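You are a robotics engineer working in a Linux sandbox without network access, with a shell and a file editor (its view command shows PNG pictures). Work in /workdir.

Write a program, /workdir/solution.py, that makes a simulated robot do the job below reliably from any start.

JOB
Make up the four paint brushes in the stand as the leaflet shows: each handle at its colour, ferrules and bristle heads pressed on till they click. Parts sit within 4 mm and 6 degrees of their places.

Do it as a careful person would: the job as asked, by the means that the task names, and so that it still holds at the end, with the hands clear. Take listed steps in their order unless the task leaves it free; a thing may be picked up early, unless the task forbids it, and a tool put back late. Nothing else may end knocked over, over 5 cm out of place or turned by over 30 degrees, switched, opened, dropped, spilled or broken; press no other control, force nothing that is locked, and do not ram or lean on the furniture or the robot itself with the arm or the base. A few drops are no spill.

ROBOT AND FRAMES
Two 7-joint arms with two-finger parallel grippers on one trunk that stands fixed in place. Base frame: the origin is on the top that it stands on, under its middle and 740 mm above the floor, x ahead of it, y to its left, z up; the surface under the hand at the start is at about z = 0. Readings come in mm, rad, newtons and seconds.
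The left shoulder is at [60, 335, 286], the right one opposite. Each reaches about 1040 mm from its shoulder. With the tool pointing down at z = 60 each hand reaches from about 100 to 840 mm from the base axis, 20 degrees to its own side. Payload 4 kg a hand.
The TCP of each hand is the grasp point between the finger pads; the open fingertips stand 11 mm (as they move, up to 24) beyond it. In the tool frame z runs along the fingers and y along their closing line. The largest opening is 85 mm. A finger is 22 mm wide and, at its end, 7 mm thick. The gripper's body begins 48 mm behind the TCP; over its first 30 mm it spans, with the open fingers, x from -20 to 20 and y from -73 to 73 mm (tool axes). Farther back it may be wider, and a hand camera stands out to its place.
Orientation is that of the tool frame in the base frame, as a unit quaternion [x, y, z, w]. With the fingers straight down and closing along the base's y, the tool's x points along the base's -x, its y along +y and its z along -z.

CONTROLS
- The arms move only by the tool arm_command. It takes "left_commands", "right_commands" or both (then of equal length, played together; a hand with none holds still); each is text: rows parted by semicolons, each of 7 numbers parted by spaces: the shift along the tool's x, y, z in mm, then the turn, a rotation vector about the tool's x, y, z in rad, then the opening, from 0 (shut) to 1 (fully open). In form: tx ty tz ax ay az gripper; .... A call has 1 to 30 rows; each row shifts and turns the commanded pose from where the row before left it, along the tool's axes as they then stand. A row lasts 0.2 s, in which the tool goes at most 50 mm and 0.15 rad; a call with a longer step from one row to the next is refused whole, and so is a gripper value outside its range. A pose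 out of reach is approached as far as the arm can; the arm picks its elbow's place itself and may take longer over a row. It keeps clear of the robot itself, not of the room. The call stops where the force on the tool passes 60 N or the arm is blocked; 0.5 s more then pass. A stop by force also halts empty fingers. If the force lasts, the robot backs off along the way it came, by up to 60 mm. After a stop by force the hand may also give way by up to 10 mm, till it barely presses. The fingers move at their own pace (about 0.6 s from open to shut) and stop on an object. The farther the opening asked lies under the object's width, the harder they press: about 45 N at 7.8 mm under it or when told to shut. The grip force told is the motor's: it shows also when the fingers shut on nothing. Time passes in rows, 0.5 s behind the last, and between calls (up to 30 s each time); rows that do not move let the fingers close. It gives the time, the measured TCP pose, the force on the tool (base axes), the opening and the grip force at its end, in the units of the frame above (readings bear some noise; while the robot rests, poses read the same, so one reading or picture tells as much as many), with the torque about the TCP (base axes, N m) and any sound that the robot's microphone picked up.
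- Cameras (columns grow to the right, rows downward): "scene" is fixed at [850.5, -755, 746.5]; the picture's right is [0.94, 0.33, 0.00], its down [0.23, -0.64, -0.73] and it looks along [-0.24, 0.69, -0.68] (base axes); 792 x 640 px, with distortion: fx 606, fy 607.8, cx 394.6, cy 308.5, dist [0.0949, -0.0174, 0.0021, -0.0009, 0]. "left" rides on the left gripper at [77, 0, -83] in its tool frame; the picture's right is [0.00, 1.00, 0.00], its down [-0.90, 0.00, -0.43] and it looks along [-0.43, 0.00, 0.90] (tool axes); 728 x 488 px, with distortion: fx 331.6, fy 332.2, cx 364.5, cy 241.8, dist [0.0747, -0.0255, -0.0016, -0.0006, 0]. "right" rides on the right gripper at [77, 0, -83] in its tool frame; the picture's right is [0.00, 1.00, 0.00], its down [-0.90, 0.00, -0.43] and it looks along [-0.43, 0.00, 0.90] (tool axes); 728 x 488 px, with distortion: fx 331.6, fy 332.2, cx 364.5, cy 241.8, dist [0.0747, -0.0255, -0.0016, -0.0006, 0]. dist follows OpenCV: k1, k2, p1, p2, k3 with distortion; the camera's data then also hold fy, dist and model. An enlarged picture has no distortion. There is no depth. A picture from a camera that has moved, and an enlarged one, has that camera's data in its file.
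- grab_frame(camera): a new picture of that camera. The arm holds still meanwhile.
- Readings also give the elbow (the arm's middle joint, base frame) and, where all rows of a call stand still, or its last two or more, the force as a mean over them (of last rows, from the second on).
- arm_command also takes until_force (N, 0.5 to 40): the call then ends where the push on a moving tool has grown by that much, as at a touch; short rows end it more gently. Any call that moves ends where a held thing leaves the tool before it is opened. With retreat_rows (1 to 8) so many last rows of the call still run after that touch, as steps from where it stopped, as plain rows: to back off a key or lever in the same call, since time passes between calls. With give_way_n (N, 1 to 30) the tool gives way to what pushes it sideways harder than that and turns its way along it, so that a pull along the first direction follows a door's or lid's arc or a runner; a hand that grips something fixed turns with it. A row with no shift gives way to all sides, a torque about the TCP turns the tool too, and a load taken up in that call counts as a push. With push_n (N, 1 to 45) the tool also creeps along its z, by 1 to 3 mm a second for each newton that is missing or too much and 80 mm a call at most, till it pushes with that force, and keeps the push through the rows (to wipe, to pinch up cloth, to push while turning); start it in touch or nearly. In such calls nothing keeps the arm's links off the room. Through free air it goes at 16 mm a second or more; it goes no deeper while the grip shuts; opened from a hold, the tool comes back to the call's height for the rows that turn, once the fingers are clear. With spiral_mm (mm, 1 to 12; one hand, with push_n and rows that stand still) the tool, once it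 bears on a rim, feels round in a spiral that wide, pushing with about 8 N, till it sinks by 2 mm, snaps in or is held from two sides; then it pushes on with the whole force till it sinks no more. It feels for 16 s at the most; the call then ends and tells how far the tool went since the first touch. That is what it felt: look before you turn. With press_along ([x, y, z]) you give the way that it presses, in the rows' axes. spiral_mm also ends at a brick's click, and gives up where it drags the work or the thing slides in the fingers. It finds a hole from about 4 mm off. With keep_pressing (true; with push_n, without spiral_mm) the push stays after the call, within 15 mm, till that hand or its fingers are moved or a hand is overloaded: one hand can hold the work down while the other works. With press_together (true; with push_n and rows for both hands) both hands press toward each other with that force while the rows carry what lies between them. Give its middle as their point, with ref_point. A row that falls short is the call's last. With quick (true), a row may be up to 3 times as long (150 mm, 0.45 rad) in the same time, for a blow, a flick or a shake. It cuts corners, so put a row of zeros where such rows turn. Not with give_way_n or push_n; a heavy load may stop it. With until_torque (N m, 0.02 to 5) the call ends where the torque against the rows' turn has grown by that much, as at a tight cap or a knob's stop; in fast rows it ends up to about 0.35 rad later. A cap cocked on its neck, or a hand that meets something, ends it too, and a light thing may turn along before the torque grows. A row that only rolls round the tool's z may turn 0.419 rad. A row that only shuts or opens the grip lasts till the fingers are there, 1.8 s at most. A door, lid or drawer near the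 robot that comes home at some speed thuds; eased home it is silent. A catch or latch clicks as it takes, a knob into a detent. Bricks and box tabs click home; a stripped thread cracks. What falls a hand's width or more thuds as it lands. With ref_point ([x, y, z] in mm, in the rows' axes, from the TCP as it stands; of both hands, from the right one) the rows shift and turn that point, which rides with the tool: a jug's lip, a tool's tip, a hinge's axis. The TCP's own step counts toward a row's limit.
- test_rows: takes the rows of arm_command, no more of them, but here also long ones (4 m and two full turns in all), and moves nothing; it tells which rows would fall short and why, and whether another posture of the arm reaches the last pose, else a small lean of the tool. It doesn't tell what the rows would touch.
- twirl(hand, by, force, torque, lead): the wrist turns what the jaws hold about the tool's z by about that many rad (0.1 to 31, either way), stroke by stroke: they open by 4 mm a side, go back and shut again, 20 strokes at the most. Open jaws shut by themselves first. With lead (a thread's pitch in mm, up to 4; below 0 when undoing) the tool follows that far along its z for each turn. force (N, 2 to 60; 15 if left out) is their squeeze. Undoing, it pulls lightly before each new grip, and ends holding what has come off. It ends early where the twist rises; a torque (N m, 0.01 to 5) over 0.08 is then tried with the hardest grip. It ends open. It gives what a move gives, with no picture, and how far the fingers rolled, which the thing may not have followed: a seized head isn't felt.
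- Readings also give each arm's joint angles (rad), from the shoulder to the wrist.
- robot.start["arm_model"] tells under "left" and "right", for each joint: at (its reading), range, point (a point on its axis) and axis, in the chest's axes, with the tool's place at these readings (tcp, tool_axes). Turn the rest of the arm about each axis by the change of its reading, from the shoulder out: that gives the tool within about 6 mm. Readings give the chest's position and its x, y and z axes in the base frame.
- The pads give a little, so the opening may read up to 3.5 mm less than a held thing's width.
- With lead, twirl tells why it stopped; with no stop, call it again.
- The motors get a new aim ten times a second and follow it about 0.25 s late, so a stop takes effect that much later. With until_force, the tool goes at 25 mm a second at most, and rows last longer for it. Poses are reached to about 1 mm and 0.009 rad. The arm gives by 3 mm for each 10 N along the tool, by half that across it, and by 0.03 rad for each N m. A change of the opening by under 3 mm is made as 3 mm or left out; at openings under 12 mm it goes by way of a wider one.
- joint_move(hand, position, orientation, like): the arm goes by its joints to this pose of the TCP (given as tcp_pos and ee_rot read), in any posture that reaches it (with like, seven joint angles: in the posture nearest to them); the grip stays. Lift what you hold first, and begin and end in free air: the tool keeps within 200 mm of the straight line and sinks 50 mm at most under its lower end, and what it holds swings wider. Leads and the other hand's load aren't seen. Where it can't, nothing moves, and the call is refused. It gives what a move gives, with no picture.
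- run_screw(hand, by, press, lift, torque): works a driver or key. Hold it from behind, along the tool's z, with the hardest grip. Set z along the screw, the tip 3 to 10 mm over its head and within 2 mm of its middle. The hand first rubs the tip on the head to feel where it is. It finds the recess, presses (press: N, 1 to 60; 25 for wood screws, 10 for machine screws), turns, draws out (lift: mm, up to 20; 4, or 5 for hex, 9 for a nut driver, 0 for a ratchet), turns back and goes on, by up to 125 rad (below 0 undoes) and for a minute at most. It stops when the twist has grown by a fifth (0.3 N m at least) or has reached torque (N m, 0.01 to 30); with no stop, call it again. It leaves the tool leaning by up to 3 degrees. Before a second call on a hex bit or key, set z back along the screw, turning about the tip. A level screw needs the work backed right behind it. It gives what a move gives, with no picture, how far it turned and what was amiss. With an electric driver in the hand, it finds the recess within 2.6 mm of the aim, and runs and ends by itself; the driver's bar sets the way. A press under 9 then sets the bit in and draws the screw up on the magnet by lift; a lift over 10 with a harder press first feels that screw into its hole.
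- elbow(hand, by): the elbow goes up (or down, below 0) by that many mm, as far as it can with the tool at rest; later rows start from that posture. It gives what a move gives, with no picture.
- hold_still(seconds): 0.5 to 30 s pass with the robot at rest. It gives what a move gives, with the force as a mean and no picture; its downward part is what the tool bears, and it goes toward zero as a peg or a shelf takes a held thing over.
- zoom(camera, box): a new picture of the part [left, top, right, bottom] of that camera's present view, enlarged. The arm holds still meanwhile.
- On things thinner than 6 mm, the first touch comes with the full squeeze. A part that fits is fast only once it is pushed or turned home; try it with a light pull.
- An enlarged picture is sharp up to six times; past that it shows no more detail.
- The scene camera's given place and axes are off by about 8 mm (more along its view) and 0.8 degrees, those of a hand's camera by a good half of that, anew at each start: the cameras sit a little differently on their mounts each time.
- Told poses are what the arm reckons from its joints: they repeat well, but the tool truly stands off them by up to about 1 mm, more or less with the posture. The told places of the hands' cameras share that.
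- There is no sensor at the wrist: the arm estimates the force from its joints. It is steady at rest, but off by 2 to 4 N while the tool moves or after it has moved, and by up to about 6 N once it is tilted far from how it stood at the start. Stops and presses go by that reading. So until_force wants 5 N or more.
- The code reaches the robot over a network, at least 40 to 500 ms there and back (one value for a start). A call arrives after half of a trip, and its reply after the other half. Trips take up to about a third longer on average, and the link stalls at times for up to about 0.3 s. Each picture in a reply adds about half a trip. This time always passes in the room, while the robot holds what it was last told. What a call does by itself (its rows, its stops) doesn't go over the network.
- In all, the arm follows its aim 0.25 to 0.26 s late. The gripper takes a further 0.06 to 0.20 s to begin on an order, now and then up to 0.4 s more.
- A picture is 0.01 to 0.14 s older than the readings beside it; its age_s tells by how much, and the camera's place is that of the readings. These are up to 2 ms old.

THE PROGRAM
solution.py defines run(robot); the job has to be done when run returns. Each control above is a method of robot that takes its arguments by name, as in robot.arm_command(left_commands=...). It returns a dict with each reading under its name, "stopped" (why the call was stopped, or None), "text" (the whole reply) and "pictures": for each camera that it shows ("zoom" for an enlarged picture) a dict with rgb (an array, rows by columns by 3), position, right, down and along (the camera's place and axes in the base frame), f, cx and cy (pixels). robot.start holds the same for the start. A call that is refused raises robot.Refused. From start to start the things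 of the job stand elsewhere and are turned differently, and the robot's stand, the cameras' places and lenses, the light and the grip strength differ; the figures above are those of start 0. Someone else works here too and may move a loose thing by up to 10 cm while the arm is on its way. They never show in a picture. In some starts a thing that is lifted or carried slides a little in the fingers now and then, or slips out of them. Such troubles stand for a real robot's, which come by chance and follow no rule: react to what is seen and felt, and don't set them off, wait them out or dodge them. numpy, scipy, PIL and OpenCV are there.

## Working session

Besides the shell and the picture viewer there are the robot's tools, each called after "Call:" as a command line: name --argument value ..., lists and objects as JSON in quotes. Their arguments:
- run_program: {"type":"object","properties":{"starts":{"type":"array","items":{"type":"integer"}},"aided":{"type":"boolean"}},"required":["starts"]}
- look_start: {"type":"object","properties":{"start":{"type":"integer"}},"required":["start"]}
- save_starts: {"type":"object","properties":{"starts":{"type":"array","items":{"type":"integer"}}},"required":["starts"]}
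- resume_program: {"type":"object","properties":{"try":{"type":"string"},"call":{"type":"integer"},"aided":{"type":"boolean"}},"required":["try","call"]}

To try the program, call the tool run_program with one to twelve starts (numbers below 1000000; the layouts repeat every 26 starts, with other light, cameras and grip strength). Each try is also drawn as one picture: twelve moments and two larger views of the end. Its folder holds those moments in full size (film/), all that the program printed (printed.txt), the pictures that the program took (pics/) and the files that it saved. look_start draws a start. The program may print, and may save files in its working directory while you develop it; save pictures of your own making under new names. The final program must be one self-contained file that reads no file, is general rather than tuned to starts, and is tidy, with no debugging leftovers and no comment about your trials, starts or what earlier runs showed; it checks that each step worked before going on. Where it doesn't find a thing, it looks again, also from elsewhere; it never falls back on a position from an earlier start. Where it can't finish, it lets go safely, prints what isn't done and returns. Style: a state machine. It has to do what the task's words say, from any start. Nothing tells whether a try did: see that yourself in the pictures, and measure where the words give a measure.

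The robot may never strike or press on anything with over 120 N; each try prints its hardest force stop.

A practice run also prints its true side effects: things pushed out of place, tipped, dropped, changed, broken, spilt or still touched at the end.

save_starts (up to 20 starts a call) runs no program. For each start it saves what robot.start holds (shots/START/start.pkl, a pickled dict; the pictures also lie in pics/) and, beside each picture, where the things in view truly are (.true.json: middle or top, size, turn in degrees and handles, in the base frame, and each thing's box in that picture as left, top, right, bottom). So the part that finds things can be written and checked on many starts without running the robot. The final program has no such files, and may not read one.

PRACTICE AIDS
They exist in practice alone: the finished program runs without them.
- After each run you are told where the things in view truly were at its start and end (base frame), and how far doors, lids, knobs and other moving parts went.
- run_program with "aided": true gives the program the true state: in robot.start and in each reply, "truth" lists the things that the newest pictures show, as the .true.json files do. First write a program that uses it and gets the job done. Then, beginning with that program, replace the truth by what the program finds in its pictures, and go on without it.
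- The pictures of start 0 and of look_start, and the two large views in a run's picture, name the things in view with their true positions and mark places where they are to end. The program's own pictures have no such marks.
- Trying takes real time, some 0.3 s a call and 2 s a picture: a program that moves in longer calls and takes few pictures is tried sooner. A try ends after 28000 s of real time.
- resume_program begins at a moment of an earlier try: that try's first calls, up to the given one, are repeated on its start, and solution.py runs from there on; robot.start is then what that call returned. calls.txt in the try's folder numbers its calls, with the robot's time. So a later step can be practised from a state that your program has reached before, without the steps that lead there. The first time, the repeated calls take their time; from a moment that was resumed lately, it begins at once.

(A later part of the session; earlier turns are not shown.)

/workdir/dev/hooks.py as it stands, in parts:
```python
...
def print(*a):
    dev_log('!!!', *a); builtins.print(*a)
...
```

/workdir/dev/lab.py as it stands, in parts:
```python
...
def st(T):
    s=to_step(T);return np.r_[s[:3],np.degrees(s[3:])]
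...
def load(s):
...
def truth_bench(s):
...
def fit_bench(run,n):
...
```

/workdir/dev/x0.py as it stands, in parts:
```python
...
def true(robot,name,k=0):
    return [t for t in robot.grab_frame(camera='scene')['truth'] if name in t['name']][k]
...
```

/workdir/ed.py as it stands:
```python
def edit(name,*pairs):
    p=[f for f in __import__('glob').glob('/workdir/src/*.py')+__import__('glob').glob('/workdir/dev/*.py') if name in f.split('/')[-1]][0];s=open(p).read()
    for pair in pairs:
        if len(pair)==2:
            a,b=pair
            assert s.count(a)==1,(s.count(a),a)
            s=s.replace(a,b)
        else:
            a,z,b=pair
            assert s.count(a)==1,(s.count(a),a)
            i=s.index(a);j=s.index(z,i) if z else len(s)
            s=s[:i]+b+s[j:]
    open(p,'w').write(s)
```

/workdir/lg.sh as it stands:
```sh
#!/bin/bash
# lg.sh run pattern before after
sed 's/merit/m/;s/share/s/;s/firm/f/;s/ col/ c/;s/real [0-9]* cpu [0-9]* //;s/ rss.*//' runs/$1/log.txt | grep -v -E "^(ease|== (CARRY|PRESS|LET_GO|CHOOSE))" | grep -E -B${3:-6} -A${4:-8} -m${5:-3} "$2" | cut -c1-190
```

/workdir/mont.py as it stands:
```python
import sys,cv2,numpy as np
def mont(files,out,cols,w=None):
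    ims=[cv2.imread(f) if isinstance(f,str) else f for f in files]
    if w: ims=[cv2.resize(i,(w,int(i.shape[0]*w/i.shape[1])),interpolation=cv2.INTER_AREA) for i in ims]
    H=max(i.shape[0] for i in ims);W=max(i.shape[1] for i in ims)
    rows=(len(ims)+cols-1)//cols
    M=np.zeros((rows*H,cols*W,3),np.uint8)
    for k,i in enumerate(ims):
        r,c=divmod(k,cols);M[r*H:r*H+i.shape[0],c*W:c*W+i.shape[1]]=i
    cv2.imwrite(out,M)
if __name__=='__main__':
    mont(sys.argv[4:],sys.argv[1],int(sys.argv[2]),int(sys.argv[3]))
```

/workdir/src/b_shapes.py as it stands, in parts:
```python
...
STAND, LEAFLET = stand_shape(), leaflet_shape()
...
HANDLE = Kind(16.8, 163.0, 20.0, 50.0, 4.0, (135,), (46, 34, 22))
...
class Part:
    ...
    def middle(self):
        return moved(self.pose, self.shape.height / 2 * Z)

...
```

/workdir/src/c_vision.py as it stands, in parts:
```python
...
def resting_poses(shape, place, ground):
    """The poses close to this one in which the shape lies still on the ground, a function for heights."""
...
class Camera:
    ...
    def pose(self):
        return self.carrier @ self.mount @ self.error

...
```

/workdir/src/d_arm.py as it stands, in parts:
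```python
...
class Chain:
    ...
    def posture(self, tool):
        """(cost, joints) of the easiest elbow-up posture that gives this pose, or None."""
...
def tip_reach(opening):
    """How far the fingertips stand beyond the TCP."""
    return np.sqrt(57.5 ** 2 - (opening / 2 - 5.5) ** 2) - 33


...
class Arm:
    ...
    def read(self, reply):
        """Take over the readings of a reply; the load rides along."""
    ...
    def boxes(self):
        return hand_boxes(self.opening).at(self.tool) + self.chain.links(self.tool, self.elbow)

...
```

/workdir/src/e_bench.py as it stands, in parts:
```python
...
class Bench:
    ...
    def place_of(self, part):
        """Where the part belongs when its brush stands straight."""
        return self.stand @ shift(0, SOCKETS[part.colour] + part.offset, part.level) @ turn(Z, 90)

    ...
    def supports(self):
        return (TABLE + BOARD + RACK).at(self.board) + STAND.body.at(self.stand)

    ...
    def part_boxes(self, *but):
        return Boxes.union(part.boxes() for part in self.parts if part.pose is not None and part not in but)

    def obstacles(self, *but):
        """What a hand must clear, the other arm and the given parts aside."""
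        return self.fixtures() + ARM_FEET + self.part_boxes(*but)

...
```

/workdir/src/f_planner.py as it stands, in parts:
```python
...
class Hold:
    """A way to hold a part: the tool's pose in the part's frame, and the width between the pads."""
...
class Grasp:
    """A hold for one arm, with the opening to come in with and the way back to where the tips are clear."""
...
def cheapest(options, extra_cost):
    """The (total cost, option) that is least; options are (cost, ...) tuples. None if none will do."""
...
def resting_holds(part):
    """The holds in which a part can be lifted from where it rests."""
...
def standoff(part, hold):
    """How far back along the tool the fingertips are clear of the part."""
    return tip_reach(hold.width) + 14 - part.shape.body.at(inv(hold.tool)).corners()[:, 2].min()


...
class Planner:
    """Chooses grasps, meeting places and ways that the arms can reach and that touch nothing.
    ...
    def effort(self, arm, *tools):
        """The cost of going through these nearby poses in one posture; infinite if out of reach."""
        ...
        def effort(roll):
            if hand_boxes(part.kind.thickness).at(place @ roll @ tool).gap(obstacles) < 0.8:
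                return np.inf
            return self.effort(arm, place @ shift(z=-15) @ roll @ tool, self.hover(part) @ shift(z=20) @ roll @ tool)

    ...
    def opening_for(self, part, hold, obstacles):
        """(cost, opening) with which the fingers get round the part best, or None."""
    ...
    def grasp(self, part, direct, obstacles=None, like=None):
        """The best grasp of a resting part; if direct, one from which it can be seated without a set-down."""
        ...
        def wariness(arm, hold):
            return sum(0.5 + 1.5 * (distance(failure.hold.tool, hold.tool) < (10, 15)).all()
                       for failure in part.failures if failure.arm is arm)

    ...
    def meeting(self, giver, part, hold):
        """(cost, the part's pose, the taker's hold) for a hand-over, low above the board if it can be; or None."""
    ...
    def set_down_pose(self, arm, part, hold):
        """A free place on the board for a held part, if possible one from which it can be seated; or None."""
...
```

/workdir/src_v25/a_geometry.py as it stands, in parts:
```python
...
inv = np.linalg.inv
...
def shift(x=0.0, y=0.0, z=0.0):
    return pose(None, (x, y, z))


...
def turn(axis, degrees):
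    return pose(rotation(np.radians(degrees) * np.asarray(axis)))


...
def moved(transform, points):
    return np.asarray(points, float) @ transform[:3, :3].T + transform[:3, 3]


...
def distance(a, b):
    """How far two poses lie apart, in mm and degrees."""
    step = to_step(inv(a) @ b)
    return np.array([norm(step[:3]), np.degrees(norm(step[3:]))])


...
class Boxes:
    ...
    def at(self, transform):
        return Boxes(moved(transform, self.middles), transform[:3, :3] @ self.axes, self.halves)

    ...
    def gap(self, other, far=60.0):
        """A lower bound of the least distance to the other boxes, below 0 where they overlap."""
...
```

Call:
run_program --starts '[1008,1019,1035,1037,1057,1074,1028,1039]' --aided true

```text
start 1008: the program ran to its end; ended at 1479 s after 787 calls; force stops 0; side effects: none; picture: runs/026_start1008/film.png
truly, at the start (base frame, mm): blue brush handle middle [217.0, -181.0, 17.0], turned 45.0 degrees; orange brush handle middle [291.0, -107.0, 17.0], turned 45.0 degrees; yellow brush handle middle [652.0, 253.0, 17.0], turned 45.0 degrees; red brush handle middle [715.0, 317.0, 17.0], turned 45.0 degrees; double tin ferrule middle [293.0, -335.0, 18.0], turned 161.0 degrees; twin bristle head middle [646.0, -31.0, 15.0], turned 127.0 degrees; twin bristle head middle [730.0, 48.0, 15.0], turned 111.0 degrees; wide tin ferrule middle [425.0, -227.0, 18.0], turned -74.0 degrees; wide bristle head middle [713.0, 101.0, 44.0], turned 45.0 degrees; medium tin ferrule middle [469.0, -144.0, 26.0], turned 45.0 degrees; medium bristle head middle [774.0, 162.0, 44.0], turned 45.0 degrees; narrow tin ferrule middle [559.0, -67.0, 18.0], turned 86.0 degrees; narrow bristle head middle [822.0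, 209.0, 44.0], turned 45.0 degrees; brush stand middle [472.0, 72.0, 40.0], turned 45.0 degrees; brush job board middle [508.0, 37.0, 9.0], turned 45.0 degrees; brush leaflet middle [235.0, 170.0, 133.0], turned 46.0 degrees
truly, at the end (base frame, mm): blue brush handle middle [384.0, -16.0, 102.0], turned -135.0 degrees; orange brush handle middle [454.0, 54.0, 102.0], turned -135.0 degrees; yellow brush handle middle [515.0, 114.0, 102.0], turned -135.0 degrees; red brush handle middle [563.0, 163.0, 102.0], turned -135.0 degrees; double tin ferrule middle [384.0, -16.0, 185.0], turned 45.0 degrees; twin bristle head middle [398.0, -3.0, 218.0], turned -135.0 degrees; twin bristle head middle [370.0, -30.0, 218.0], turned 45.0 degrees; wide tin ferrule middle [454.0, 54.0, 185.0], turned -135.0 degrees; wide bristle head middle [454.0, 54.0, 218.0], turned -135.0 degrees; medium tin ferrule middle [515.0, 114.0, 185.0], turned 45.0 degrees; medium bristle head middle [515.0, 114.0, 218.0], turned 45.0 degrees; narrow tin ferrule middle [563.0, 163.0, 185.0], turned 45.0 degrees; narrow bristle head middle [563.0, 163.0, 218.0], turned 45.0 degrees; brush leaflet middle [235.0, 170.0, 133.0], turned 46.0 degrees; brush stand middle [473.0, 72.0, 40.0], turned 45.0 degrees
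HAND_OVER: the yellow handle slipped out of the left hand
ALIGN: the narrow ferrule slipped out of the left hand
HAND_OVER: the wide ferrule slipped out of the right hand
HAND_OVER: the double ferrule slipped out of the left hand
ALIGN: the wide head slipped out of the right hand
ALIGN: the medium head slipped out of the left hand
ALIGN: the second twin head slipped out of the left hand
All four brushes are made up.

start 1019: the program ran to its end; ended at 1074 s after 605 calls; force stops 0; side effects: none; picture: runs/026_start1019/film.png
truly, at the start (base frame, mm): blue brush handle middle [482.0, -375.0, 17.0], turned 90.0 degrees; orange brush handle middle [482.0, -270.0, 17.0], turned 90.0 degrees; yellow brush handle middle [481.0, 240.0, 17.0], turned 90.0 degrees; red brush handle middle [481.0, 330.0, 17.0], turned 90.0 degrees; double tin ferrule middle [640.0, -419.0, 18.0], turned 119.0 degrees; twin bristle head middle [689.0, 49.0, 15.0], turned 138.0 degrees; twin bristle head middle [584.0, 161.0, 15.0], turned -7.0 degrees; wide tin ferrule middle [639.0, -238.0, 18.0], turned 15.0 degrees; wide bristle head middle [633.0, 176.0, 44.0], turned 90.0 degrees; medium tin ferrule middle [694.0, -138.0, 18.0], turned 132.0 degrees; medium bristle head middle [633.0, 262.0, 44.0], turned 90.0 degrees; narrow tin ferrule middle [654.0, -44.0, 18.0], turned 107.0 degrees; narrow bristle head middle [633.0, 330.0, 44.0], turned 90.0 degrees; brush stand middle [483.0, -15.0, 40.0], turned 90.0 degrees; brush job board middle [533.0, -15.0, 9.0], turned 90.0 degrees; brush leaflet middle [218.0, 24.0, 133.0], turned 94.0 degrees
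truly, at the end (base frame, mm): blue brush handle middle [483.0, -139.0, 102.0], turned -90.0 degrees; orange brush handle middle [483.0, -40.0, 102.0], turned -90.0 degrees; yellow brush handle middle [483.0, 46.0, 102.0], turned 90.0 degrees; red brush handle middle [483.0, 113.0, 102.0], turned -90.0 degrees; double tin ferrule middle [483.0, -139.0, 185.0], turned 90.0 degrees; twin bristle head middle [483.0, -159.0, 218.0], turned 90.0 degrees; twin bristle head middle [483.0, -120.0, 218.0], turned 90.0 degrees; wide tin ferrule middle [483.0, -40.0, 185.0], turned 90.0 degrees; wide bristle head middle [483.0, -40.0, 218.0], turned -90.0 degrees; medium tin ferrule middle [483.0, 46.0, 185.0], turned 90.0 degrees; medium bristle head middle [483.0, 46.0, 218.0], turned 90.0 degrees; narrow tin ferrule middle [483.0, 113.0, 185.0], turned 90.0 degrees; narrow bristle head middle [483.0, 113.0, 218.0], turned 90.0 degrees; brush leaflet middle [218.0, 24.0, 133.0], turned 94.0 degrees
HAND_OVER: the yellow handle slipped out of the left hand
HAND_OVER: the wide ferrule slipped out of the right hand
All four brushes are made up.

start 1035: the program ran to its end; ended at 1175 s after 574 calls; force stops 0; side effects: none; picture: runs/026_start1035/film.png
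truly, at the start (base frame, mm): blue brush handle middle [482.0, -375.0, 17.0], turned 90.0 degrees; orange brush handle middle [482.0, -270.0, 17.0], turned 90.0 degrees; yellow brush handle middle [482.0, 240.0, 17.0], turned 90.0 degrees; red brush handle middle [482.0, 330.0, 17.0], turned 90.0 degrees; double tin ferrule middle [620.0, -436.0, 18.0], turned -95.0 degrees; twin bristle head middle [704.0, 67.0, 13.0], turned 3.0 degrees; twin bristle head middle [690.0, 140.0, 15.0], turned 174.0 degrees; wide tin ferrule middle [647.0, -252.0, 18.0], turned 140.0 degrees; wide bristle head middle [633.0, 176.0, 44.0], turned 90.0 degrees; medium tin ferrule middle [611.0, -150.0, 18.0], turned 85.0 degrees; medium bristle head middle [633.0, 262.0, 44.0], turned 90.0 degrees; narrow tin ferrule middle [649.0, -53.0, 18.0], turned -126.0 degrees; narrow bristle head middle [633.0, 330.0, 44.0], turned 90.0 degrees; brush stand middle [483.0, -15.0, 40.0], turned 90.0 degrees; brush leaflet middle [213.0, -3.0, 133.0], turned 87.0 degrees; brush job board middle [533.0, -15.0, 9.0], turned 90.0 degrees
truly, at the end (base frame, mm): blue brush handle middle [483.0, -140.0, 102.0], turned -90.0 degrees; orange brush handle middle [543.0, 20.0, 22.0], turned -5.0 degrees; yellow brush handle middle [483.0, 45.0, 102.0], turned -91.0 degrees; red brush handle middle [483.0, 113.0, 102.0], turned -90.0 degrees; double tin ferrule middle [483.0, -140.0, 185.0], turned 90.0 degrees; twin bristle head middle [483.0, -159.0, 218.0], turned -90.0 degrees; twin bristle head middle [483.0, -121.0, 218.0], turned 90.0 degrees; wide tin ferrule middle [647.0, -252.0, 18.0], turned 140.0 degrees; wide bristle head middle [633.0, 176.0, 44.0], turned 90.0 degrees; medium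 tin ferrule middle [483.0, 45.0, 185.0], turned 89.0 degrees; medium bristle head middle [483.0, 45.0, 218.0], turned 89.0 degrees; narrow tin ferrule middle [483.0, 113.0, 185.0], turned 91.0 degrees; narrow bristle head middle [483.0, 113.0, 218.0], turned 90.0 degrees; brush leaflet middle [213.0, -3.0, 133.0], turned 87.0 degrees
ALIGN: the orange handle slipped out of the left hand
ALIGN: the yellow handle slipped out of the right hand
Not home: orange handle, wide ferrule, wide head

start 1037: the program ran to its end; ended at 1458 s after 776 calls; force stops 0; side effects: br handle medium is still touched; br head medium0 is still touched; picture: runs/026_start1037/film.png
truly, at the start (base frame, mm): blue brush handle middle [482.0, -375.0, 17.0], turned 90.0 degrees; orange brush handle middle [482.0, -270.0, 17.0], turned 90.0 degrees; yellow brush handle middle [482.0, 240.0, 17.0], turned 90.0 degrees; red brush handle middle [482.0, 330.0, 17.0], turned 90.0 degrees; double tin ferrule middle [682.0, -366.0, 18.0], turned -142.0 degrees; twin bristle head middle [693.0, 34.0, 15.0], turned -81.0 degrees; twin bristle head middle [676.0, 94.0, 15.0], turned -6.0 degrees; wide tin ferrule middle [619.0, -272.0, 18.0], turned 155.0 degrees; wide bristle head middle [633.0, 176.0, 44.0], turned 90.0 degrees; medium tin ferrule middle [672.0, -189.0, 18.0], turned -134.0 degrees; medium bristle head middle [633.0, 262.0, 44.0], turned 90.0 degrees; narrow tin ferrule middle [623.0, -39.0, 18.0], turned 176.0 degrees; narrow bristle head middle [633.0, 329.0, 44.0], turned 90.0 degrees; brush leaflet middle [218.0, -9.0, 133.0], turned 89.0 degrees; brush stand middle [483.0, -15.0, 40.0], turned 90.0 degrees; brush job board middle [533.0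, -15.0, 9.0], turned 90.0 degrees
truly, at the end (base frame, mm): blue brush handle middle [483.0, -140.0, 102.0], turned -90.0 degrees; orange brush handle middle [483.0, -40.0, 102.0], turned -90.0 degrees; yellow brush handle middle [485.0, 45.0, 103.0], turned -90.0 degrees; red brush handle middle [484.0, 113.0, 102.0], turned -90.0 degrees; double tin ferrule middle [483.0, -140.0, 185.0], turned -90.0 degrees; twin bristle head middle [483.0, -120.0, 218.0], turned -90.0 degrees; twin bristle head middle [483.0, -159.0, 218.0], turned 90.0 degrees; wide tin ferrule middle [523.0, -63.0, 32.0], turned 100.0 degrees; wide bristle head middle [633.0, 176.0, 44.0], turned 90.0 degrees; medium tin ferrule middle [488.0, 44.0, 186.0], turned 90.0 degrees; medium bristle head middle [467.0, 41.0, 139.0], turned 91.0 degrees; narrow tin ferrule middle [484.0, 113.0, 185.0], turned 90.0 degrees; narrow bristle head middle [484.0, 113.0, 218.0], turned 90.0 degrees; brush stand middle [484.0, -15.0, 40.0], turned 90.0 degrees; brush job board middle [533.0, -15.0, 9.0], turned 90.0 degrees; brush leaflet middle [218.0, -9.0, 133.0], turned 89.0 degrees
ALIGN: the red handle slipped out of the right hand
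HAND_OVER: the red handle slipped out of the left hand
ALIGN: the wide ferrule slipped out of the left hand
ALIGN: the double ferrule slipped out of the left hand
ALIGN: the medium head slipped out of the left hand
ALIGN: the second twin head slipped out of the right hand
ALIGN: the second twin head slipped out of the left hand
SET_DOWN: no room to lay the medium head down
SET_DOWN: no room to lay the medium head down
SET_DOWN: no room to lay the medium head down
SET_DOWN: no room to lay the medium head down
SET_DOWN: no room to lay the medium head down
SET_DOWN: no room to lay the medium head down
SET_DOWN: no room to lay the medium head down
SET_DOWN: no room to lay the medium head down
SET_DOWN: no room to lay the medium head down
SET_DOWN: no room to lay the medium head down
SET_DOWN: no room to lay the medium head down
SET_DOWN: no room to lay the medium head down
SET_DOWN: no room to lay the medium head down
SET_DOWN: no room to lay the medium head down
SET_DOWN: no room to lay the medium head down
SET_DOWN: no room to lay the medium head down
SET_DOWN: no room to lay the medium head down
SET_DOWN: no room to lay the medium head down
SET_DOWN: no room to lay the medium head down
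SET_DOWN: no room to lay the medium head down
SET_DOWN: no room to lay the medium head down
SET_DOWN: no room to lay the medium head down
SET_DOWN: no room to lay the medium head down
SET_DOWN: no room to lay the medium head down
SET_DOWN: no room to lay the medium head down
SET_DOWN: no room to lay the medium head down
SET_DOWN: no room to lay the medium head down
SET_DOWN: no room to lay the medium head down
SET_DOWN: no room to lay the medium head down
SET_DOWN: no room to lay the medium head down
SET_DOWN: no room to lay the medium head down
SET_DOWN: no room to lay the medium head down
SET_DOWN: no room to lay the medium head down
SET_DOWN: no room to lay the medium head down
SET_DOWN: no room to lay the medium head down
SET_DOWN: no room to lay the medium head down
SET_DOWN: no room to lay the medium head down
SET_DOWN: no room to lay the medium head down
SET_DOWN: no room to lay the medium head down
SET_DOWN: no room to lay the medium head down
SET_DOWN: no room to lay the medium head down
SET_DOWN: no room to lay the medium head down
SET_DOWN: no room to lay the medium head down
SET_DOWN: no room to lay the medium head down
SET_DOWN: no room to lay the medium head down
Not home: wide ferrule, wide head, medium head

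start 1057: the program ran to its end; ended at 1147 s after 649 calls; force stops 0; side effects: none; picture: runs/026_start1057/film.png
truly, at the start (base frame, mm): blue brush handle middle [482.0, -375.0, 17.0], turned 90.0 degrees; orange brush handle middle [482.0, -270.0, 17.0], turned 90.0 degrees; yellow brush handle middle [482.0, 240.0, 17.0], turned 90.0 degrees; red brush handle middle [482.0, 330.0, 17.0], turned 90.0 degrees; double tin ferrule middle [693.0, -439.0, 18.0], turned 158.0 degrees; twin bristle head middle [687.0, 12.0, 15.0], turned 27.0 degrees; twin bristle head middle [706.0, 97.0, 13.0], turned 77.0 degrees; wide tin ferrule middle [633.0, -265.0, 26.0], turned 90.0 degrees; wide bristle head middle [633.0, 176.0, 44.0], turned 90.0 degrees; medium tin ferrule middle [694.0, -215.0, 18.0], turned 141.0 degrees; medium bristle head middle [633.0, 262.0, 44.0], turned 90.0 degrees; narrow tin ferrule middle [562.0, -154.0, 18.0], turned 87.0 degrees; narrow bristle head middle [633.0, 329.0, 44.0], turned 90.0 degrees; brush stand middle [483.0, -15.0, 40.0], turned 90.0 degrees; brush leaflet middle [226.0, 23.0, 133.0], turned 89.0 degrees; brush job board middle [533.0, -15.0, 9.0], turned 90.0 degrees
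truly, at the end (base frame, mm): blue brush handle middle [483.0, -140.0, 102.0], turned -90.0 degrees; orange brush handle middle [483.0, -40.0, 102.0], turned -90.0 degrees; yellow brush handle middle [483.0, 45.0, 102.0], turned -90.0 degrees; red brush handle middle [483.0, 113.0, 102.0], turned -90.0 degrees; double tin ferrule middle [483.0, -140.0, 185.0], turned 90.0 degrees; twin bristle head middle [483.0, -121.0, 218.0], turned 90.0 degrees; twin bristle head middle [483.0, -160.0, 217.0], turned -90.0 degrees; wide tin ferrule middle [483.0, -40.0, 185.0], turned 90.0 degrees; wide bristle head middle [483.0, -40.0, 218.0], turned 90.0 degrees; medium tin ferrule middle [483.0, 45.0, 185.0], turned 89.0 degrees; medium bristle head middle [483.0, 45.0, 218.0], turned 90.0 degrees; narrow tin ferrule middle [483.0, 113.0, 185.0], turned 90.0 degrees; narrow bristle head middle [483.0, 113.0, 218.0], turned 89.0 degrees; brush leaflet middle [226.0, 23.0, 133.0], turned 89.0 degrees
ALIGN: the narrow head slipped out of the left hand
HAND_OVER: the first twin head slipped out of the left hand
PICK: the right hand shut to 0 mm on the first twin head, not 36
PICK: the first twin head slipped out of the left hand
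All four brushes are made up.

start 1074: the program ran to its end; ended at 1127 s after 637 calls; force stops 0; side effects: none; picture: runs/026_start1074/film.png
truly, at the start (base frame, mm): blue brush handle middle [217.0, -181.0, 17.0], turned 45.0 degrees; orange brush handle middle [291.0, -107.0, 17.0], turned 45.0 degrees; yellow brush handle middle [652.0, 253.0, 17.0], turned 45.0 degrees; red brush handle middle [715.0, 317.0, 17.0], turned 45.0 degrees; double tin ferrule middle [319.0, -340.0, 18.0], turned 17.0 degrees; twin bristle head middle [677.0, -44.0, 13.0], turned -147.0 degrees; twin bristle head middle [717.0, 0.0, 13.0], turned 109.0 degrees; wide tin ferrule middle [381.0, -206.0, 18.0], turned 47.0 degrees; wide bristle head middle [713.0, 101.0, 44.0], turned 45.0 degrees; medium tin ferrule middle [477.0, -193.0, 18.0], turned 62.0 degrees; medium bristle head middle [774.0, 162.0, 44.0], turned 45.0 degrees; narrow tin ferrule middle [570.0, -122.0, 18.0], turned -37.0 degrees; narrow bristle head middle [822.0, 210.0, 44.0], turned 45.0 degrees; brush leaflet middle [280.0, 224.0, 133.0], turned 45.0 degrees; brush stand middle [472.0, 72.0, 40.0], turned 45.0 degrees; brush job board middle [508.0, 37.0, 9.0], turned 45.0 degrees
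truly, at the end (base frame, mm): blue brush handle middle [384.0, -16.0, 102.0], turned -135.0 degrees; orange brush handle middle [454.0, 54.0, 102.0], turned -135.0 degrees; yellow brush handle middle [514.0, 115.0, 102.0], turned -135.0 degrees; red brush handle middle [563.0, 162.0, 102.0], turned 45.0 degrees; double tin ferrule middle [384.0, -16.0, 185.0], turned -135.0 degrees; twin bristle head middle [370.0, -30.0, 218.0], turned -135.0 degrees; twin bristle head middle [397.0, -2.0, 218.0], turned 45.0 degrees; wide tin ferrule middle [454.0, 54.0, 185.0], turned -135.0 degrees; wide bristle head middle [454.0, 54.0, 218.0], turned 45.0 degrees; medium tin ferrule middle [514.0, 115.0, 185.0], turned 45.0 degrees; medium bristle head middle [514.0, 115.0, 218.0], turned 45.0 degrees; narrow tin ferrule middle [563.0, 162.0, 185.0], turned 45.0 degrees; narrow bristle head middle [563.0, 162.0, 218.0], turned 45.0 degrees; brush leaflet middle [280.0, 224.0, 133.0], turned 45.0 degrees; brush stand middle [472.0, 72.0, 40.0], turned 45.0 degrees
HAND_OVER: the red handle slipped out of the left hand
HAND_OVER: the medium ferrule slipped out of the right hand
ALIGN: the first twin head slipped out of the left hand
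All four brushes are made up.

start 1028: the program ran to its end; ended at 1536 s after 747 calls; force stops 0; side effects: none; picture: runs/026_start1028/film.png
truly, at the start (base frame, mm): blue brush handle middle [217.0, -181.0, 17.0], turned 45.0 degrees; orange brush handle middle [291.0, -107.0, 17.0], turned 45.0 degrees; yellow brush handle middle [652.0, 253.0, 17.0], turned 45.0 degrees; red brush handle middle [715.0, 317.0, 17.0], turned 45.0 degrees; double tin ferrule middle [317.0, -343.0, 18.0], turned -43.0 degrees; twin bristle head middle [585.0, 8.0, 44.0], turned 53.0 degrees; twin bristle head middle [658.0, -11.0, 15.0], turned -41.0 degrees; wide tin ferrule middle [407.0, -221.0, 18.0], turned 12.0 degrees; wide bristle head middle [713.0, 101.0, 44.0], turned 45.0 degrees; medium tin ferrule middle [449.0, -103.0, 18.0], turned -142.0 degrees; medium bristle head middle [774.0, 162.0, 44.0], turned 45.0 degrees; narrow tin ferrule middle [561.0, -50.0, 18.0], turned 84.0 degrees; narrow bristle head middle [822.0, 209.0, 44.0], turned 45.0 degrees; brush leaflet middle [340.0, 287.0, 133.0], turned 42.0 degrees; brush stand middle [472.0, 72.0, 40.0], turned 45.0 degrees; brush job board middle [508.0, 37.0, 9.0], turned 45.0 degrees
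truly, at the end (base frame, mm): blue brush handle middle [384.0, -16.0, 102.0], turned -134.0 degrees; orange brush handle middle [454.0, 54.0, 102.0], turned -135.0 degrees; yellow brush handle middle [515.0, 114.0, 102.0], turned -135.0 degrees; red brush handle middle [563.0, 163.0, 102.0], turned -135.0 degrees; double tin ferrule middle [384.0, -16.0, 185.0], turned 46.0 degrees; twin bristle head middle [398.0, -2.0, 218.0], turned 46.0 degrees; twin bristle head middle [370.0, -30.0, 218.0], turned 45.0 degrees; wide tin ferrule middle [454.0, 54.0, 185.0], turned -135.0 degrees; wide bristle head middle [454.0, 54.0, 218.0], turned 45.0 degrees; medium tin ferrule middle [515.0, 114.0, 185.0], turned 45.0 degrees; medium bristle head middle [515.0, 114.0, 218.0], turned 45.0 degrees; narrow tin ferrule middle [563.0, 163.0, 185.0], turned -135.0 degrees; narrow bristle head middle [563.0, 163.0, 218.0], turned 45.0 degrees; brush leaflet middle [340.0, 287.0, 133.0], turned 42.0 degrees; brush stand middle [472.0, 72.0, 40.0], turned 45.0 degrees
ALIGN: the medium ferrule slipped out of the right hand
HAND_OVER: the narrow ferrule slipped out of the right hand
All four brushes are made up.

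start 1039: the program ran to its end; ended at 1313 s after 737 calls; force stops 0; side effects: none; picture: runs/026_start1039/film.png
truly, at the start (base frame, mm): blue brush handle middle [676.0, -278.0, 17.0], turned 135.0 degrees; orange brush handle middle [602.0, -204.0, 17.0], turned 135.0 degrees; yellow brush handle middle [241.0, 157.0, 17.0], turned 135.0 degrees; red brush handle middle [178.0, 220.0, 17.0], turned 135.0 degrees; double tin ferrule middle [867.0, -202.0, 16.0], turned -33.0 degrees; twin bristle head middle [509.0, 165.0, 15.0], turned -140.0 degrees; twin bristle head middle [425.0, 137.0, 15.0], turned 44.0 degrees; wide tin ferrule middle [717.0, -66.0, 18.0], turned -37.0 degrees; wide bristle head middle [394.0, 218.0, 44.0], turned 135.0 degrees; medium tin ferrule middle [639.0, -26.0, 26.0], turned 135.0 degrees; medium bristle head middle [333.0, 279.0, 44.0], turned 135.0 degrees; narrow tin ferrule middle [585.0, -56.0, 18.0], turned 163.0 degrees; narrow bristle head middle [285.0, 327.0, 44.0], turned 135.0 degrees; brush leaflet middle [251.0, -215.0, 133.0], turned 136.0 degrees; brush stand middle [423.0, -23.0, 40.0], turned 135.0 degrees; brush job board middle [458.0, 13.0, 9.0], turned 135.0 degrees
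truly, at the end (base frame, mm): blue brush handle middle [511.0, -111.0, 102.0], turned -45.0 degrees; orange brush handle middle [440.0, -40.0, 102.0], turned -45.0 degrees; yellow brush handle middle [380.0, 20.0, 102.0], turned -45.0 degrees; red brush handle middle [332.0, 68.0, 102.0], turned -44.0 degrees; double tin ferrule middle [511.0, -111.0, 185.0], turned -45.0 degrees; twin bristle head middle [498.0, -98.0, 218.0], turned 135.0 degrees; twin bristle head middle [525.0, -125.0, 218.0], turned 135.0 degrees; wide tin ferrule middle [440.0, -40.0, 185.0], turned 135.0 degrees; wide bristle head middle [440.0, -40.0, 218.0], turned 135.0 degrees; medium tin ferrule middle [380.0, 20.0, 185.0], turned 135.0 degrees; medium bristle head middle [380.0, 20.0, 218.0], turned 135.0 degrees; narrow tin ferrule middle [332.0, 68.0, 185.0], turned 136.0 degrees; narrow bristle head middle [332.0, 68.0, 218.0], turned 136.0 degrees; brush leaflet middle [251.0, -215.0, 133.0], turned 136.0 degrees; brush stand middle [423.0, -23.0, 40.0], turned 135.0 degrees
PICK: the right hand met something 12 mm short of the orange handle
ALIGN: the blue handle slipped out of the left hand
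HAND_OVER: the narrow ferrule slipped out of the right hand
HAND_OVER: the double ferrule slipped out of the right hand
ALIGN: the second twin head slipped out of the right hand
HAND_OVER: the first twin head slipped out of the right hand
All four brushes are made up.
```

```bash
cd /workdir && ./lg.sh 026_start1035 'orange handle slipped' 2 14 1; grep -E "orange handle m|SKIP|leaflet" runs/026_start1035/log.txt | cut -c1-170 | tail -12; echo; ./lg.sh 026_start1037 'wide ferrule slipped|medium head slipped' 2 6 2;  grep -E "wide ferrule m|medium head m|SKIP" runs/026_start1037/log.txt | cut -c1-170 | tail -22; python - <<'E'
import glob
from mont import mont
mont([sorted(glob.glob(f'runs/026_start{s}/film/*.png'))[-1] for s in (1035,1037)],'m1.png',2)
E
```

```text
== ALIGN orange handle left clock 181 call 79
!!! test drop orange handle [ 14.8 -32.8 179. ]
!!! ALIGN: the orange handle slipped out of the left hand
== RECOVER orange handle left clock 191 call 84
   fit 17 found orange handle m 0.58 s 0.69 f 0.64 c 0.64 seen 558 at [18.6 43.4 92.5] err [-1.1 -1.7 -0.6] tilt 81.1/81 
== APPROACH yellow handle left clock 194 call 89
   fit 18 track yellow handle m 0.67 s 0.67 f 0.54 c 0.80 seen 510 at [ -2.1 254.9  17. ] err [-0.7 -0.2 -0.1] tilt 89.8/90 
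== PICK yellow handle left clock 212 call 93
== HAND_OVER yellow handle left clock 221 call 97
   fit 19 grip yellow handle m 0.58 s 0.69 f 0.55 c 0.52 seen 403 at [ 30.8 160.4 150.2] err [0.2 0.4 0.1] tilt 45.4/45 
== ALIGN yellow handle right clock 242 call 108
!!! test drop yellow handle [ 19.8 146.4 175.6]
   > r heard: thud
!!! ALIGN: the yellow handle slipped out of the right hand
== RECOVER yellow handle right clock 251 call 113
   fit 20 track orange handle m 0.30 s 0.41 f 0.35 c 0.14 seen 252 at [16.2 46.5 47.5] err [-43.5  11.4  25.4] tilt 90.1/90 
   fit 21 found yellow handle m 0.79 s 0.77 f 0.63 c 0.96 seen 563 at [-68.1 305.7  17.1] err [0.4 0.7 0. ] tilt 89.9/90 
   fit 13 found orange handle merit 0.77 share 0.71 firm 0.67 col 0.93 seen 1196 at [  -1.5 -255.4   17.3] err [-0.3 -0.4  0.1] tilt 89.7/90 
   fit 15 track orange handle merit 0.59 share 0.63 firm 0.54 col 0.61 seen 820 at [  -1.5 -254.8   17.3] err [-0.3  0.1  0.2] tilt 89.7/90 
   fit 16 grip orange handle merit 0.47 share 0.69 firm 0.52 col 0.20 seen 450 at [  29.8 -160.7  150.5] err [-0.  -0.8  0.4] tilt 45.6/45 
   fit 17 found orange handle merit 0.58 share 0.69 firm 0.64 col 0.64 seen 558 at [18.6 43.4 92.5] err [-1.1 -1.7 -0.6] tilt 81.1/81 
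   fit 20 track orange handle merit 0.30 share 0.41 firm 0.35 col 0.14 seen 252 at [16.2 46.5 47.5] err [-43.5  11.4  25.4] tilt 90.1/90 
   fit 22 found orange handle merit 0.70 share 0.79 firm 0.65 col 0.67 seen 936 at [60.4 34.9 22.2] err [ 0.7 -0.2  0.1] tilt 91.4/90 
   fit 38 leaflet brush stand merit 0.86 share 0.89 firm 0.71 col 0.98 seen 1298 at [-176.1    5.9   40.8] err [-175.7    5.8    0.7] tilt 0.5/0 
   fit 39 leaflet brush stand merit 0.86 share 0.89 firm 0.72 col 0.98 seen 1279 at [-176.1    5.9   40.7] err [-175.8    5.8    0.6] tilt 0.5/0 
   fit 40 leaflet brush stand merit 0.86 share 0.89 firm 0.72 col 0.98 seen 1279 at [-176.1    5.9   40.8] err [-175.8    5.8    0.6] tilt 0.5/0 
   fit 41 leaflet brush stand merit 0.86 share 0.89 firm 0.71 col 0.98 seen 1299 at [-176.1    5.9   40.8] err [-175.8    5.8    0.6] tilt 0.5/0 
== SKIP yellow handle right real 585 cpu 62 clock 644 call 308 rss 228

!!! test drop wide ferrule [ 42.3 -30.2 234.3]
   > l heard: thud
!!! ALIGN: the wide ferrule slipped out of the left hand
== RECOVER wide ferrule left clock 566 call 285
   fit 44 found wide ferrule m 0.73 s 0.76 f 0.64 c 0.79 seen 316 at [ 39.6 -47.7  31.6] err [ 0.7  0.5 -0.6] tilt 0.1/0 g0.1
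== APPROACH medium ferrule right clock 569 call 290
   elbow 16.98 [  7.1 -30.3  10.9] [0.6 0.2]
   fit 45 track medium ferrule m 0.64 s 0.69 f 0.61 c 0.61 seen 247 at [ 188.7 -174.    17.2] err [-0.4 -0.  -1. ] tilt 90.1/90 g2.5
== PICK medium ferrule right clock 594 call 297
--
!!! test drop medium head [-15.2  61.1 270.6]
   > l heard: thud
!!! ALIGN: the medium head slipped out of the left hand
== RECOVER medium head left clock 1034 call 536
   fit 68 found medium head m 0.62 s 0.75 f 0.60 c 0.50 seen 321 at [-15.7  56.6 104.1] err [ 0.6 -0.1 -1.1] tilt 0.1/0 
== APPROACH narrow head left clock 1037 call 541
   fit 69 track narrow head m 0.80 s 0.80 f 0.66 c 0.94 seen 267 at [149.7 345.1  43. ] err [ 0.4  1.2 -1.2] tilt 0.2/0 
== PICK narrow head left clock 1054 call 545
== ALIGN narrow head left clock 1062 call 549
   fit 3 found medium head merit 0.83 share 0.83 firm 0.77 col 0.90 seen 656 at [149.8 277.2  43.1] err [ 0.3  0.3 -1.1] tilt 0.5/0 
   fit 14 found wide ferrule merit 0.70 share 0.74 firm 0.60 col 0.77 seen 503 at [ 136.5 -256.9   17.4] err [ 0.3  0.1 -0.8] tilt 89.9/90 g0.1
   fit 42 track wide ferrule merit 0.54 share 0.67 firm 0.61 col 0.34 seen 337 at [ 136.2 -257.    17.2] err [-0.   0.1 -0.9] tilt 89.7/90 g2.8
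   fit 43 grip wide ferrule merit 0.53 share 0.64 firm 0.55 col 0.41 seen 354 at [  89.9 -160.   105. ] err [-0.2  0.1 -0.2] tilt 45.2/46 g4.6
   fit 44 found wide ferrule merit 0.73 share 0.76 firm 0.64 col 0.79 seen 316 at [ 39.6 -47.7  31.6] err [ 0.7  0.5 -0.6] tilt 0.1/0 g0.1
== SKIP double ferrule left real 1060 cpu 164 clock 1004 call 522 rss 254
   fit 67 track medium head merit 0.82 share 0.82 firm 0.72 col 0.91 seen 403 at [149.7 277.7  43.1] err [ 0.2  0.8 -1.1] tilt 0.1/0 
   fit 68 found medium head merit 0.62 share 0.75 firm 0.60 col 0.50 seen 321 at [-15.7  56.6 104.1] err [ 0.6 -0.1 -1.1] tilt 0.1/0 
   fit 78 track wide ferrule merit 0.42 share 0.69 firm 0.58 col 0.14 seen 228 at [ 39.6 -47.7  32.2] err [0.6 0.5 0. ] tilt 4.0/0 g0.9
   fit 91 track medium head merit 0.77 share 0.79 firm 0.64 col 0.90 seen 436 at [-16.5  56.5 104. ] err [-0.2 -0.2 -1.1] tilt 0.0/0 
```

View /workdir/m1.png

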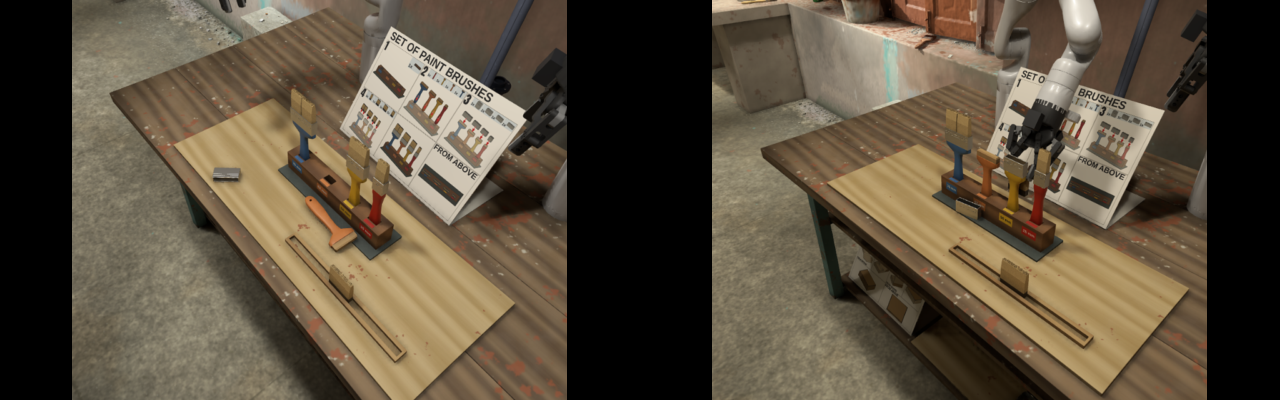

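```bash
cd /workdir && ./lg.sh 026_start1037 'fit 91 ' 2 8 1; cat > /tmp/a.py <<'E'
exec(open('/workdir/dev/lab.py').read())
def why(b,p):
    P=Planner(b);ob=b.obstacles(p);R={}
    for h in resting_holds(p):
        tool=p.pose@h.tool;o=P.opening_for(p,h,ob)
        if o: print('  z',(inv(b.board)@tool)[:3,2],'x',(inv(b.board)@tool)[:3,0],o,[P.effort(a,tool,tool@shift(z=-standoff(p,h)-25),shift(z=35)@tool) for a in b.arms],[a.chain.posture(tool) is not None for a in b.arms])
b=fit_bench('026_start1035',41);print('handle');why(b,b.N['orange handle'])
b=fit_bench('026_start1037',67);print('ferrule');why(b,b.N['wide ferrule']);print(b.arms[0].chain.limits)
b=fit_bench('026_start1037',91);b.leaflet=LEAFLET.body.at(shift(-168,6));p=b.N['medium head'];print('head');why(b,p)
P=Planner(b);g=P.grasp(p,False);print(g.arm.name,st(g.hold.tool),g.hold.tool[:3,2],P.grasp(p,True),P.set_down_pose(g.arm,p,g.hold))
E
python /tmp/a.py
```

```text
   fit 90 seated first twin head m 0.64 s 0.77 f 0.66 c 0.49 seen 267 at [  -0.6 -144.6  217.2] err [-0.6 -0.3 -0.9] tilt 0.2/0 
== APPROACH medium head right clock 1386 call 729
   fit 91 track medium head m 0.77 s 0.79 f 0.64 c 0.90 seen 436 at [-16.5  56.5 104. ] err [-0.2 -0.2 -1.1] tilt 0.0/0 
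== PICK medium head right clock 1393 call 733
== HAND_OVER medium head right clock 1403 call 739
== SET_DOWN medium head right clock 1403 call 739
!!! SET_DOWN: no room to lay the medium head down
== RECOVER medium head right clock 1403 call 739
== HAND_OVER medium head right clock 1404 call 741
== SET_DOWN medium head right clock 1404 call 741
!!! SET_DOWN: no room to lay the medium head down
handle
ferrule
[[-3.05  3.05]
 [-2.2   2.2 ]
 [-3.05  3.05]
 [ 0.03  2.53]
 [-3.05  3.05]
 [-2.04  2.04]
 [-3.05  3.05]]
head
  z [ 0.81  0.02 -0.59] x [-0.59 -0.02 -0.81] (0.0, 65.5) [inf, inf] [True, True]
  z [ 0.81  0.02 -0.59] x [0.59 0.02 0.81] (0.0, 65.5) [inf, inf] [True, True]
  z [ 0.59  0.01 -0.81] x [-0.81 -0.02 -0.59] (np.float64(0.5548620450224782), 65.5) [np.float64(0.12191331159495351), np.float64(0.1344150697522094)] [True, True]
  z [ 0.59  0.01 -0.81] x [0.81 0.02 0.59] (np.float64(0.5548620450224782), 65.5) [np.float64(0.213209685482751), np.float64(0.19465358540181035)] [True, True]
left [  0.     7.75  63.66 106.65 106.65 -34.65] [ 0.   -0.59 -0.81] None None
```

```bash
cd /workdir && cat > dev/t29.py <<'E'
exec(open('/workdir/dev/lab.py').read())
rng=np.random.default_rng(int(sys.argv[1]));t0=time.time();res=[]
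def leaf(s):
    t=[t for f in glob.glob(f'shots/{s}/pics/*.true.json') for t in json.load(open(f))['things'] if t['name']=='brush leaflet'][0]
    return LEAFLET.body.at(shift(*t['centre'][:2])@turn(Z,t['yaw']-90)@shift(x=96.5))
while time.time()-t0<float(sys.argv[2]):
    s=rng.integers(26);b=truth_bench(s);P=Planner(b);p=b.parts[rng.integers(13)];L=leaf(s);b.leaflet=L.at(inv(b.board))
    for q in b.parts:
        q.seated=q is not p and (q.level<p.level or q.level==p.level and rng.random()<.5)
        if q.seated: q.pose=b.place_of(q)
    rests=[r.pose for r in p.shape.rests]
    k=0 if rng.random()<.7 else rng.integers(len(rests));R=rests[k];R=shift(*-moved(R,Z*p.shape.height/2)[:2])@R
    u,v,yaw=rng.uniform(-150,240),rng.normal()*130,rng.choice([0,90,180,270])+rng.normal()*20
    p.pose=resting_poses(p.shape,b.board@shift(u,v)@turn(Z,yaw)@R,b.ground)[0]
    if p.boxes().gap(b.supports()+L)<-2.5 or p.boxes().gap(b.part_boxes(p))<0 or k and abs(p.pose[2,:3]).max()<.98: continue
    g0=bool(P.grasp(p,False));g1=g0 or hasattr(P,'drag') and bool(P.drag(p))
    res.append((u,g0,g1))
    if not g1: print(round(st(b.board)[5]),p.name,'r%d'%k,'u%d v%d z%d y%d'%(u,v,p.middle[2],yaw%180),end=' | ')
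res=np.array(res);print()
for lo in range(-150,240,30): x=res[(res[:,0]>=lo)&(res[:,0]<lo+30)];print(lo,len(x),x[:,1:].sum(0),end=' | ')
print()
E
python dev/t29.py 1 150 > o1.txt & python dev/t29.py 2 150; wait; cat o1.txt
```

```text
45 narrow head r0 u-1 v-66 z76 y46 | 45 narrow ferrule r0 u-10 v-88 z78 y59 | -45 medium ferrule r2 u-38 v29 z41 y95 | 0 narrow head r1 u19 v34 z104 y7 | 45 blue handle r0 u45 v-220 z17 y93 | 0 yellow handle r0 u-122 v-35 z15 y176 | -45 wide head r2 u13 v-164 z100 y80 | -45 wide ferrule r1 u211 v354 z26 y102 | -45 double ferrule r1 u3 v12 z87 y21 | 45 narrow head r1 u21 v-45 z104 y63 | 0 narrow ferrule r0 u1 v20 z78 y2 | -45 yellow handle r0 u43 v147 z22 y178 | 0 red handle r0 u221 v-86 z15 y24 | -45 yellow handle r0 u-72 v91 z20 y11 | 45 blue handle r0 u-128 v292 z15 y98 | 45 yellow handle r0 u-55 v56 z21 y0 | 0 narrow head r0 u17 v-94 z76 y14 | 0 first twin head r2 u19 v-3 z88 y1 | 45 orange handle r0 u-74 v6 z20 y158 | -45 medium head r2 u-17 v22 z94 y24 | 45 red handle r0 u172 v-22 z17 y71 | 
-150 22 [20. 20.] | -120 59 [59. 59.] | -90 70 [68. 68.] | -60 35 [33. 33.] | -30 24 [21. 21.] | 0 27 [20. 20.] | 30 36 [34. 34.] | 60 46 [46. 46.] | 90 58 [58. 58.] | 120 42 [42. 42.] | 150 42 [41. 41.] | 180 39 [39. 39.] | 210 28 [26. 26.] | 
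0 medium ferrule r0 u15 v-69 z78 y97 | 45 red handle r0 u-136 v-46 z12 y173 | -45 wide ferrule r1 u3 v25 z87 y1 | 0 narrow head r2 u-134 v12 z12 y68 | -45 double ferrule r1 u34 v82 z87 y64 | 0 double ferrule r2 u22 v-70 z109 y107 | 0 yellow handle r0 u-48 v106 z22 y5 | 0 medium head r2 u15 v-95 z94 y3 | 0 red handle r0 u-130 v95 z12 y2 | -45 yellow handle r0 u-36 v90 z77 y166 | -45 medium head r1 u-34 v94 z48 y97 | 45 medium ferrule r2 u-41 v-60 z41 y30 | -45 red handle r0 u-55 v90 z21 y11 | 0 red handle r0 u56 v61 z21 y171 | -45 blue handle r0 u-34 v-7 z78 y167 | 0 blue handle r0 u-72 v-78 z20 y169 | 0 orange handle r0 u80 v14 z23 y162 | 0 blue handle r0 u65 v69 z21 y13 | 45 blue handle r0 u57 v-137 z47 y17 | 
-150 37 [34. 34.] | -120 52 [52. 52.] | -90 60 [59. 59.] | -60 43 [37. 37.] | -30 24 [24. 24.] | 0 27 [23. 23.] | 30 37 [34. 34.] | 60 63 [61. 61.] | 90 46 [46. 46.] | 120 49 [49. 49.] | 150 32 [32. 32.] | 180 30 [30. 30.] | 210 35 [35. 35.] | 
```

```bash
cd /workdir && cat > /tmp/e1.py <<'E'
from ed import edit
edit('f_planner',
('''    if kind is not HANDLE:
        places +=''','''    if kind is HANDLE:
        places.append((3, NECK_HEIGHT * Z, X, NECK_WIDTH))
    else:
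        places +='''),
('''def hold_of(arm):''','''def awkward_holds(part):
    """The resting holds set off the middle or leaning aside, for a part that lies close against something."""
    changes = [shift(x=6), shift(x=-6)] + [turn(X, lean) @ shift(z=-abs(lean) / 6) for lean in (-16, -8, 8, 16)]
    return [Hold(hold.cost, hold.tool @ pads @ change @ inv(pads), hold.width) for hold in resting_holds(part)
            for pads in [shift(z=tip_reach(hold.width))] for change in changes]


def hold_of(arm):'''),
('''        options = [(hold.cost + wariness(arm, hold), arm, hold) for arm''','''    def meeting(''','''        for holds in (resting_holds,) if direct else (resting_holds, awkward_holds):
            options = [(hold.cost + wariness(arm, hold), arm, hold) for hold in holds(part) for arm in self.bench.arms
                       if not like or arm is like.arm and (distance(like.hold.tool, hold.tool) < (18, 12)).all()]
            if best := cheapest(options, effort):
                cost, arm, hold = best
                opening = self.opening_for(part, hold, obstacles)[1]
                return Grasp(cost, arm, part, hold, opening, standoff(part, hold), direct)
        return None

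'''),
)
edit('b_shapes',('GROOVES = ','NECK_HEIGHT, NECK_WIDTH = 102.0, 18.8\nGROOVES = '))
E
PYTHONPATH=. python /tmp/e1.py; python dev/t29.py 1 200 > o1.txt & python dev/t29.py 2 200; wait; cat o1.txt
```

```text
45 narrow head r0 u-1 v-66 z76 y46 | -45 double ferrule r1 u3 v12 z87 y21 | 0 narrow ferrule r0 u1 v20 z78 y2 | -45 yellow handle r0 u43 v147 z22 y178 | 0 first twin head r2 u19 v-3 z88 y1 | 
-150 19 [19. 19.] | -120 53 [53. 53.] | -90 59 [59. 59.] | -60 31 [31. 31.] | -30 20 [19. 19.] | 0 23 [20. 20.] | 30 32 [31. 31.] | 60 40 [40. 40.] | 90 54 [54. 54.] | 120 37 [37. 37.] | 150 38 [38. 38.] | 180 37 [37. 37.] | 210 27 [27. 27.] | 
45 red handle r0 u-136 v-46 z12 y173 | -45 wide ferrule r1 u3 v25 z87 y1 | 0 double ferrule r2 u22 v-70 z109 y107 | 0 yellow handle r0 u-48 v106 z22 y5 | 0 medium head r2 u15 v-95 z94 y3 | -45 medium head r1 u-34 v94 z48 y97 | 45 medium ferrule r2 u-41 v-60 z41 y30 | -45 narrow ferrule r0 u-4 v26 z78 y5 | 
-150 41 [40. 40.] | -120 53 [53. 53.] | -90 60 [60. 60.] | -60 48 [45. 45.] | -30 26 [25. 25.] | 0 27 [24. 24.] | 30 38 [38. 38.] | 60 64 [64. 64.] | 90 49 [49. 49.] | 120 50 [50. 50.] | 150 33 [33. 33.] | 180 33 [33. 33.] | 210 36 [36. 36.] | 
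```

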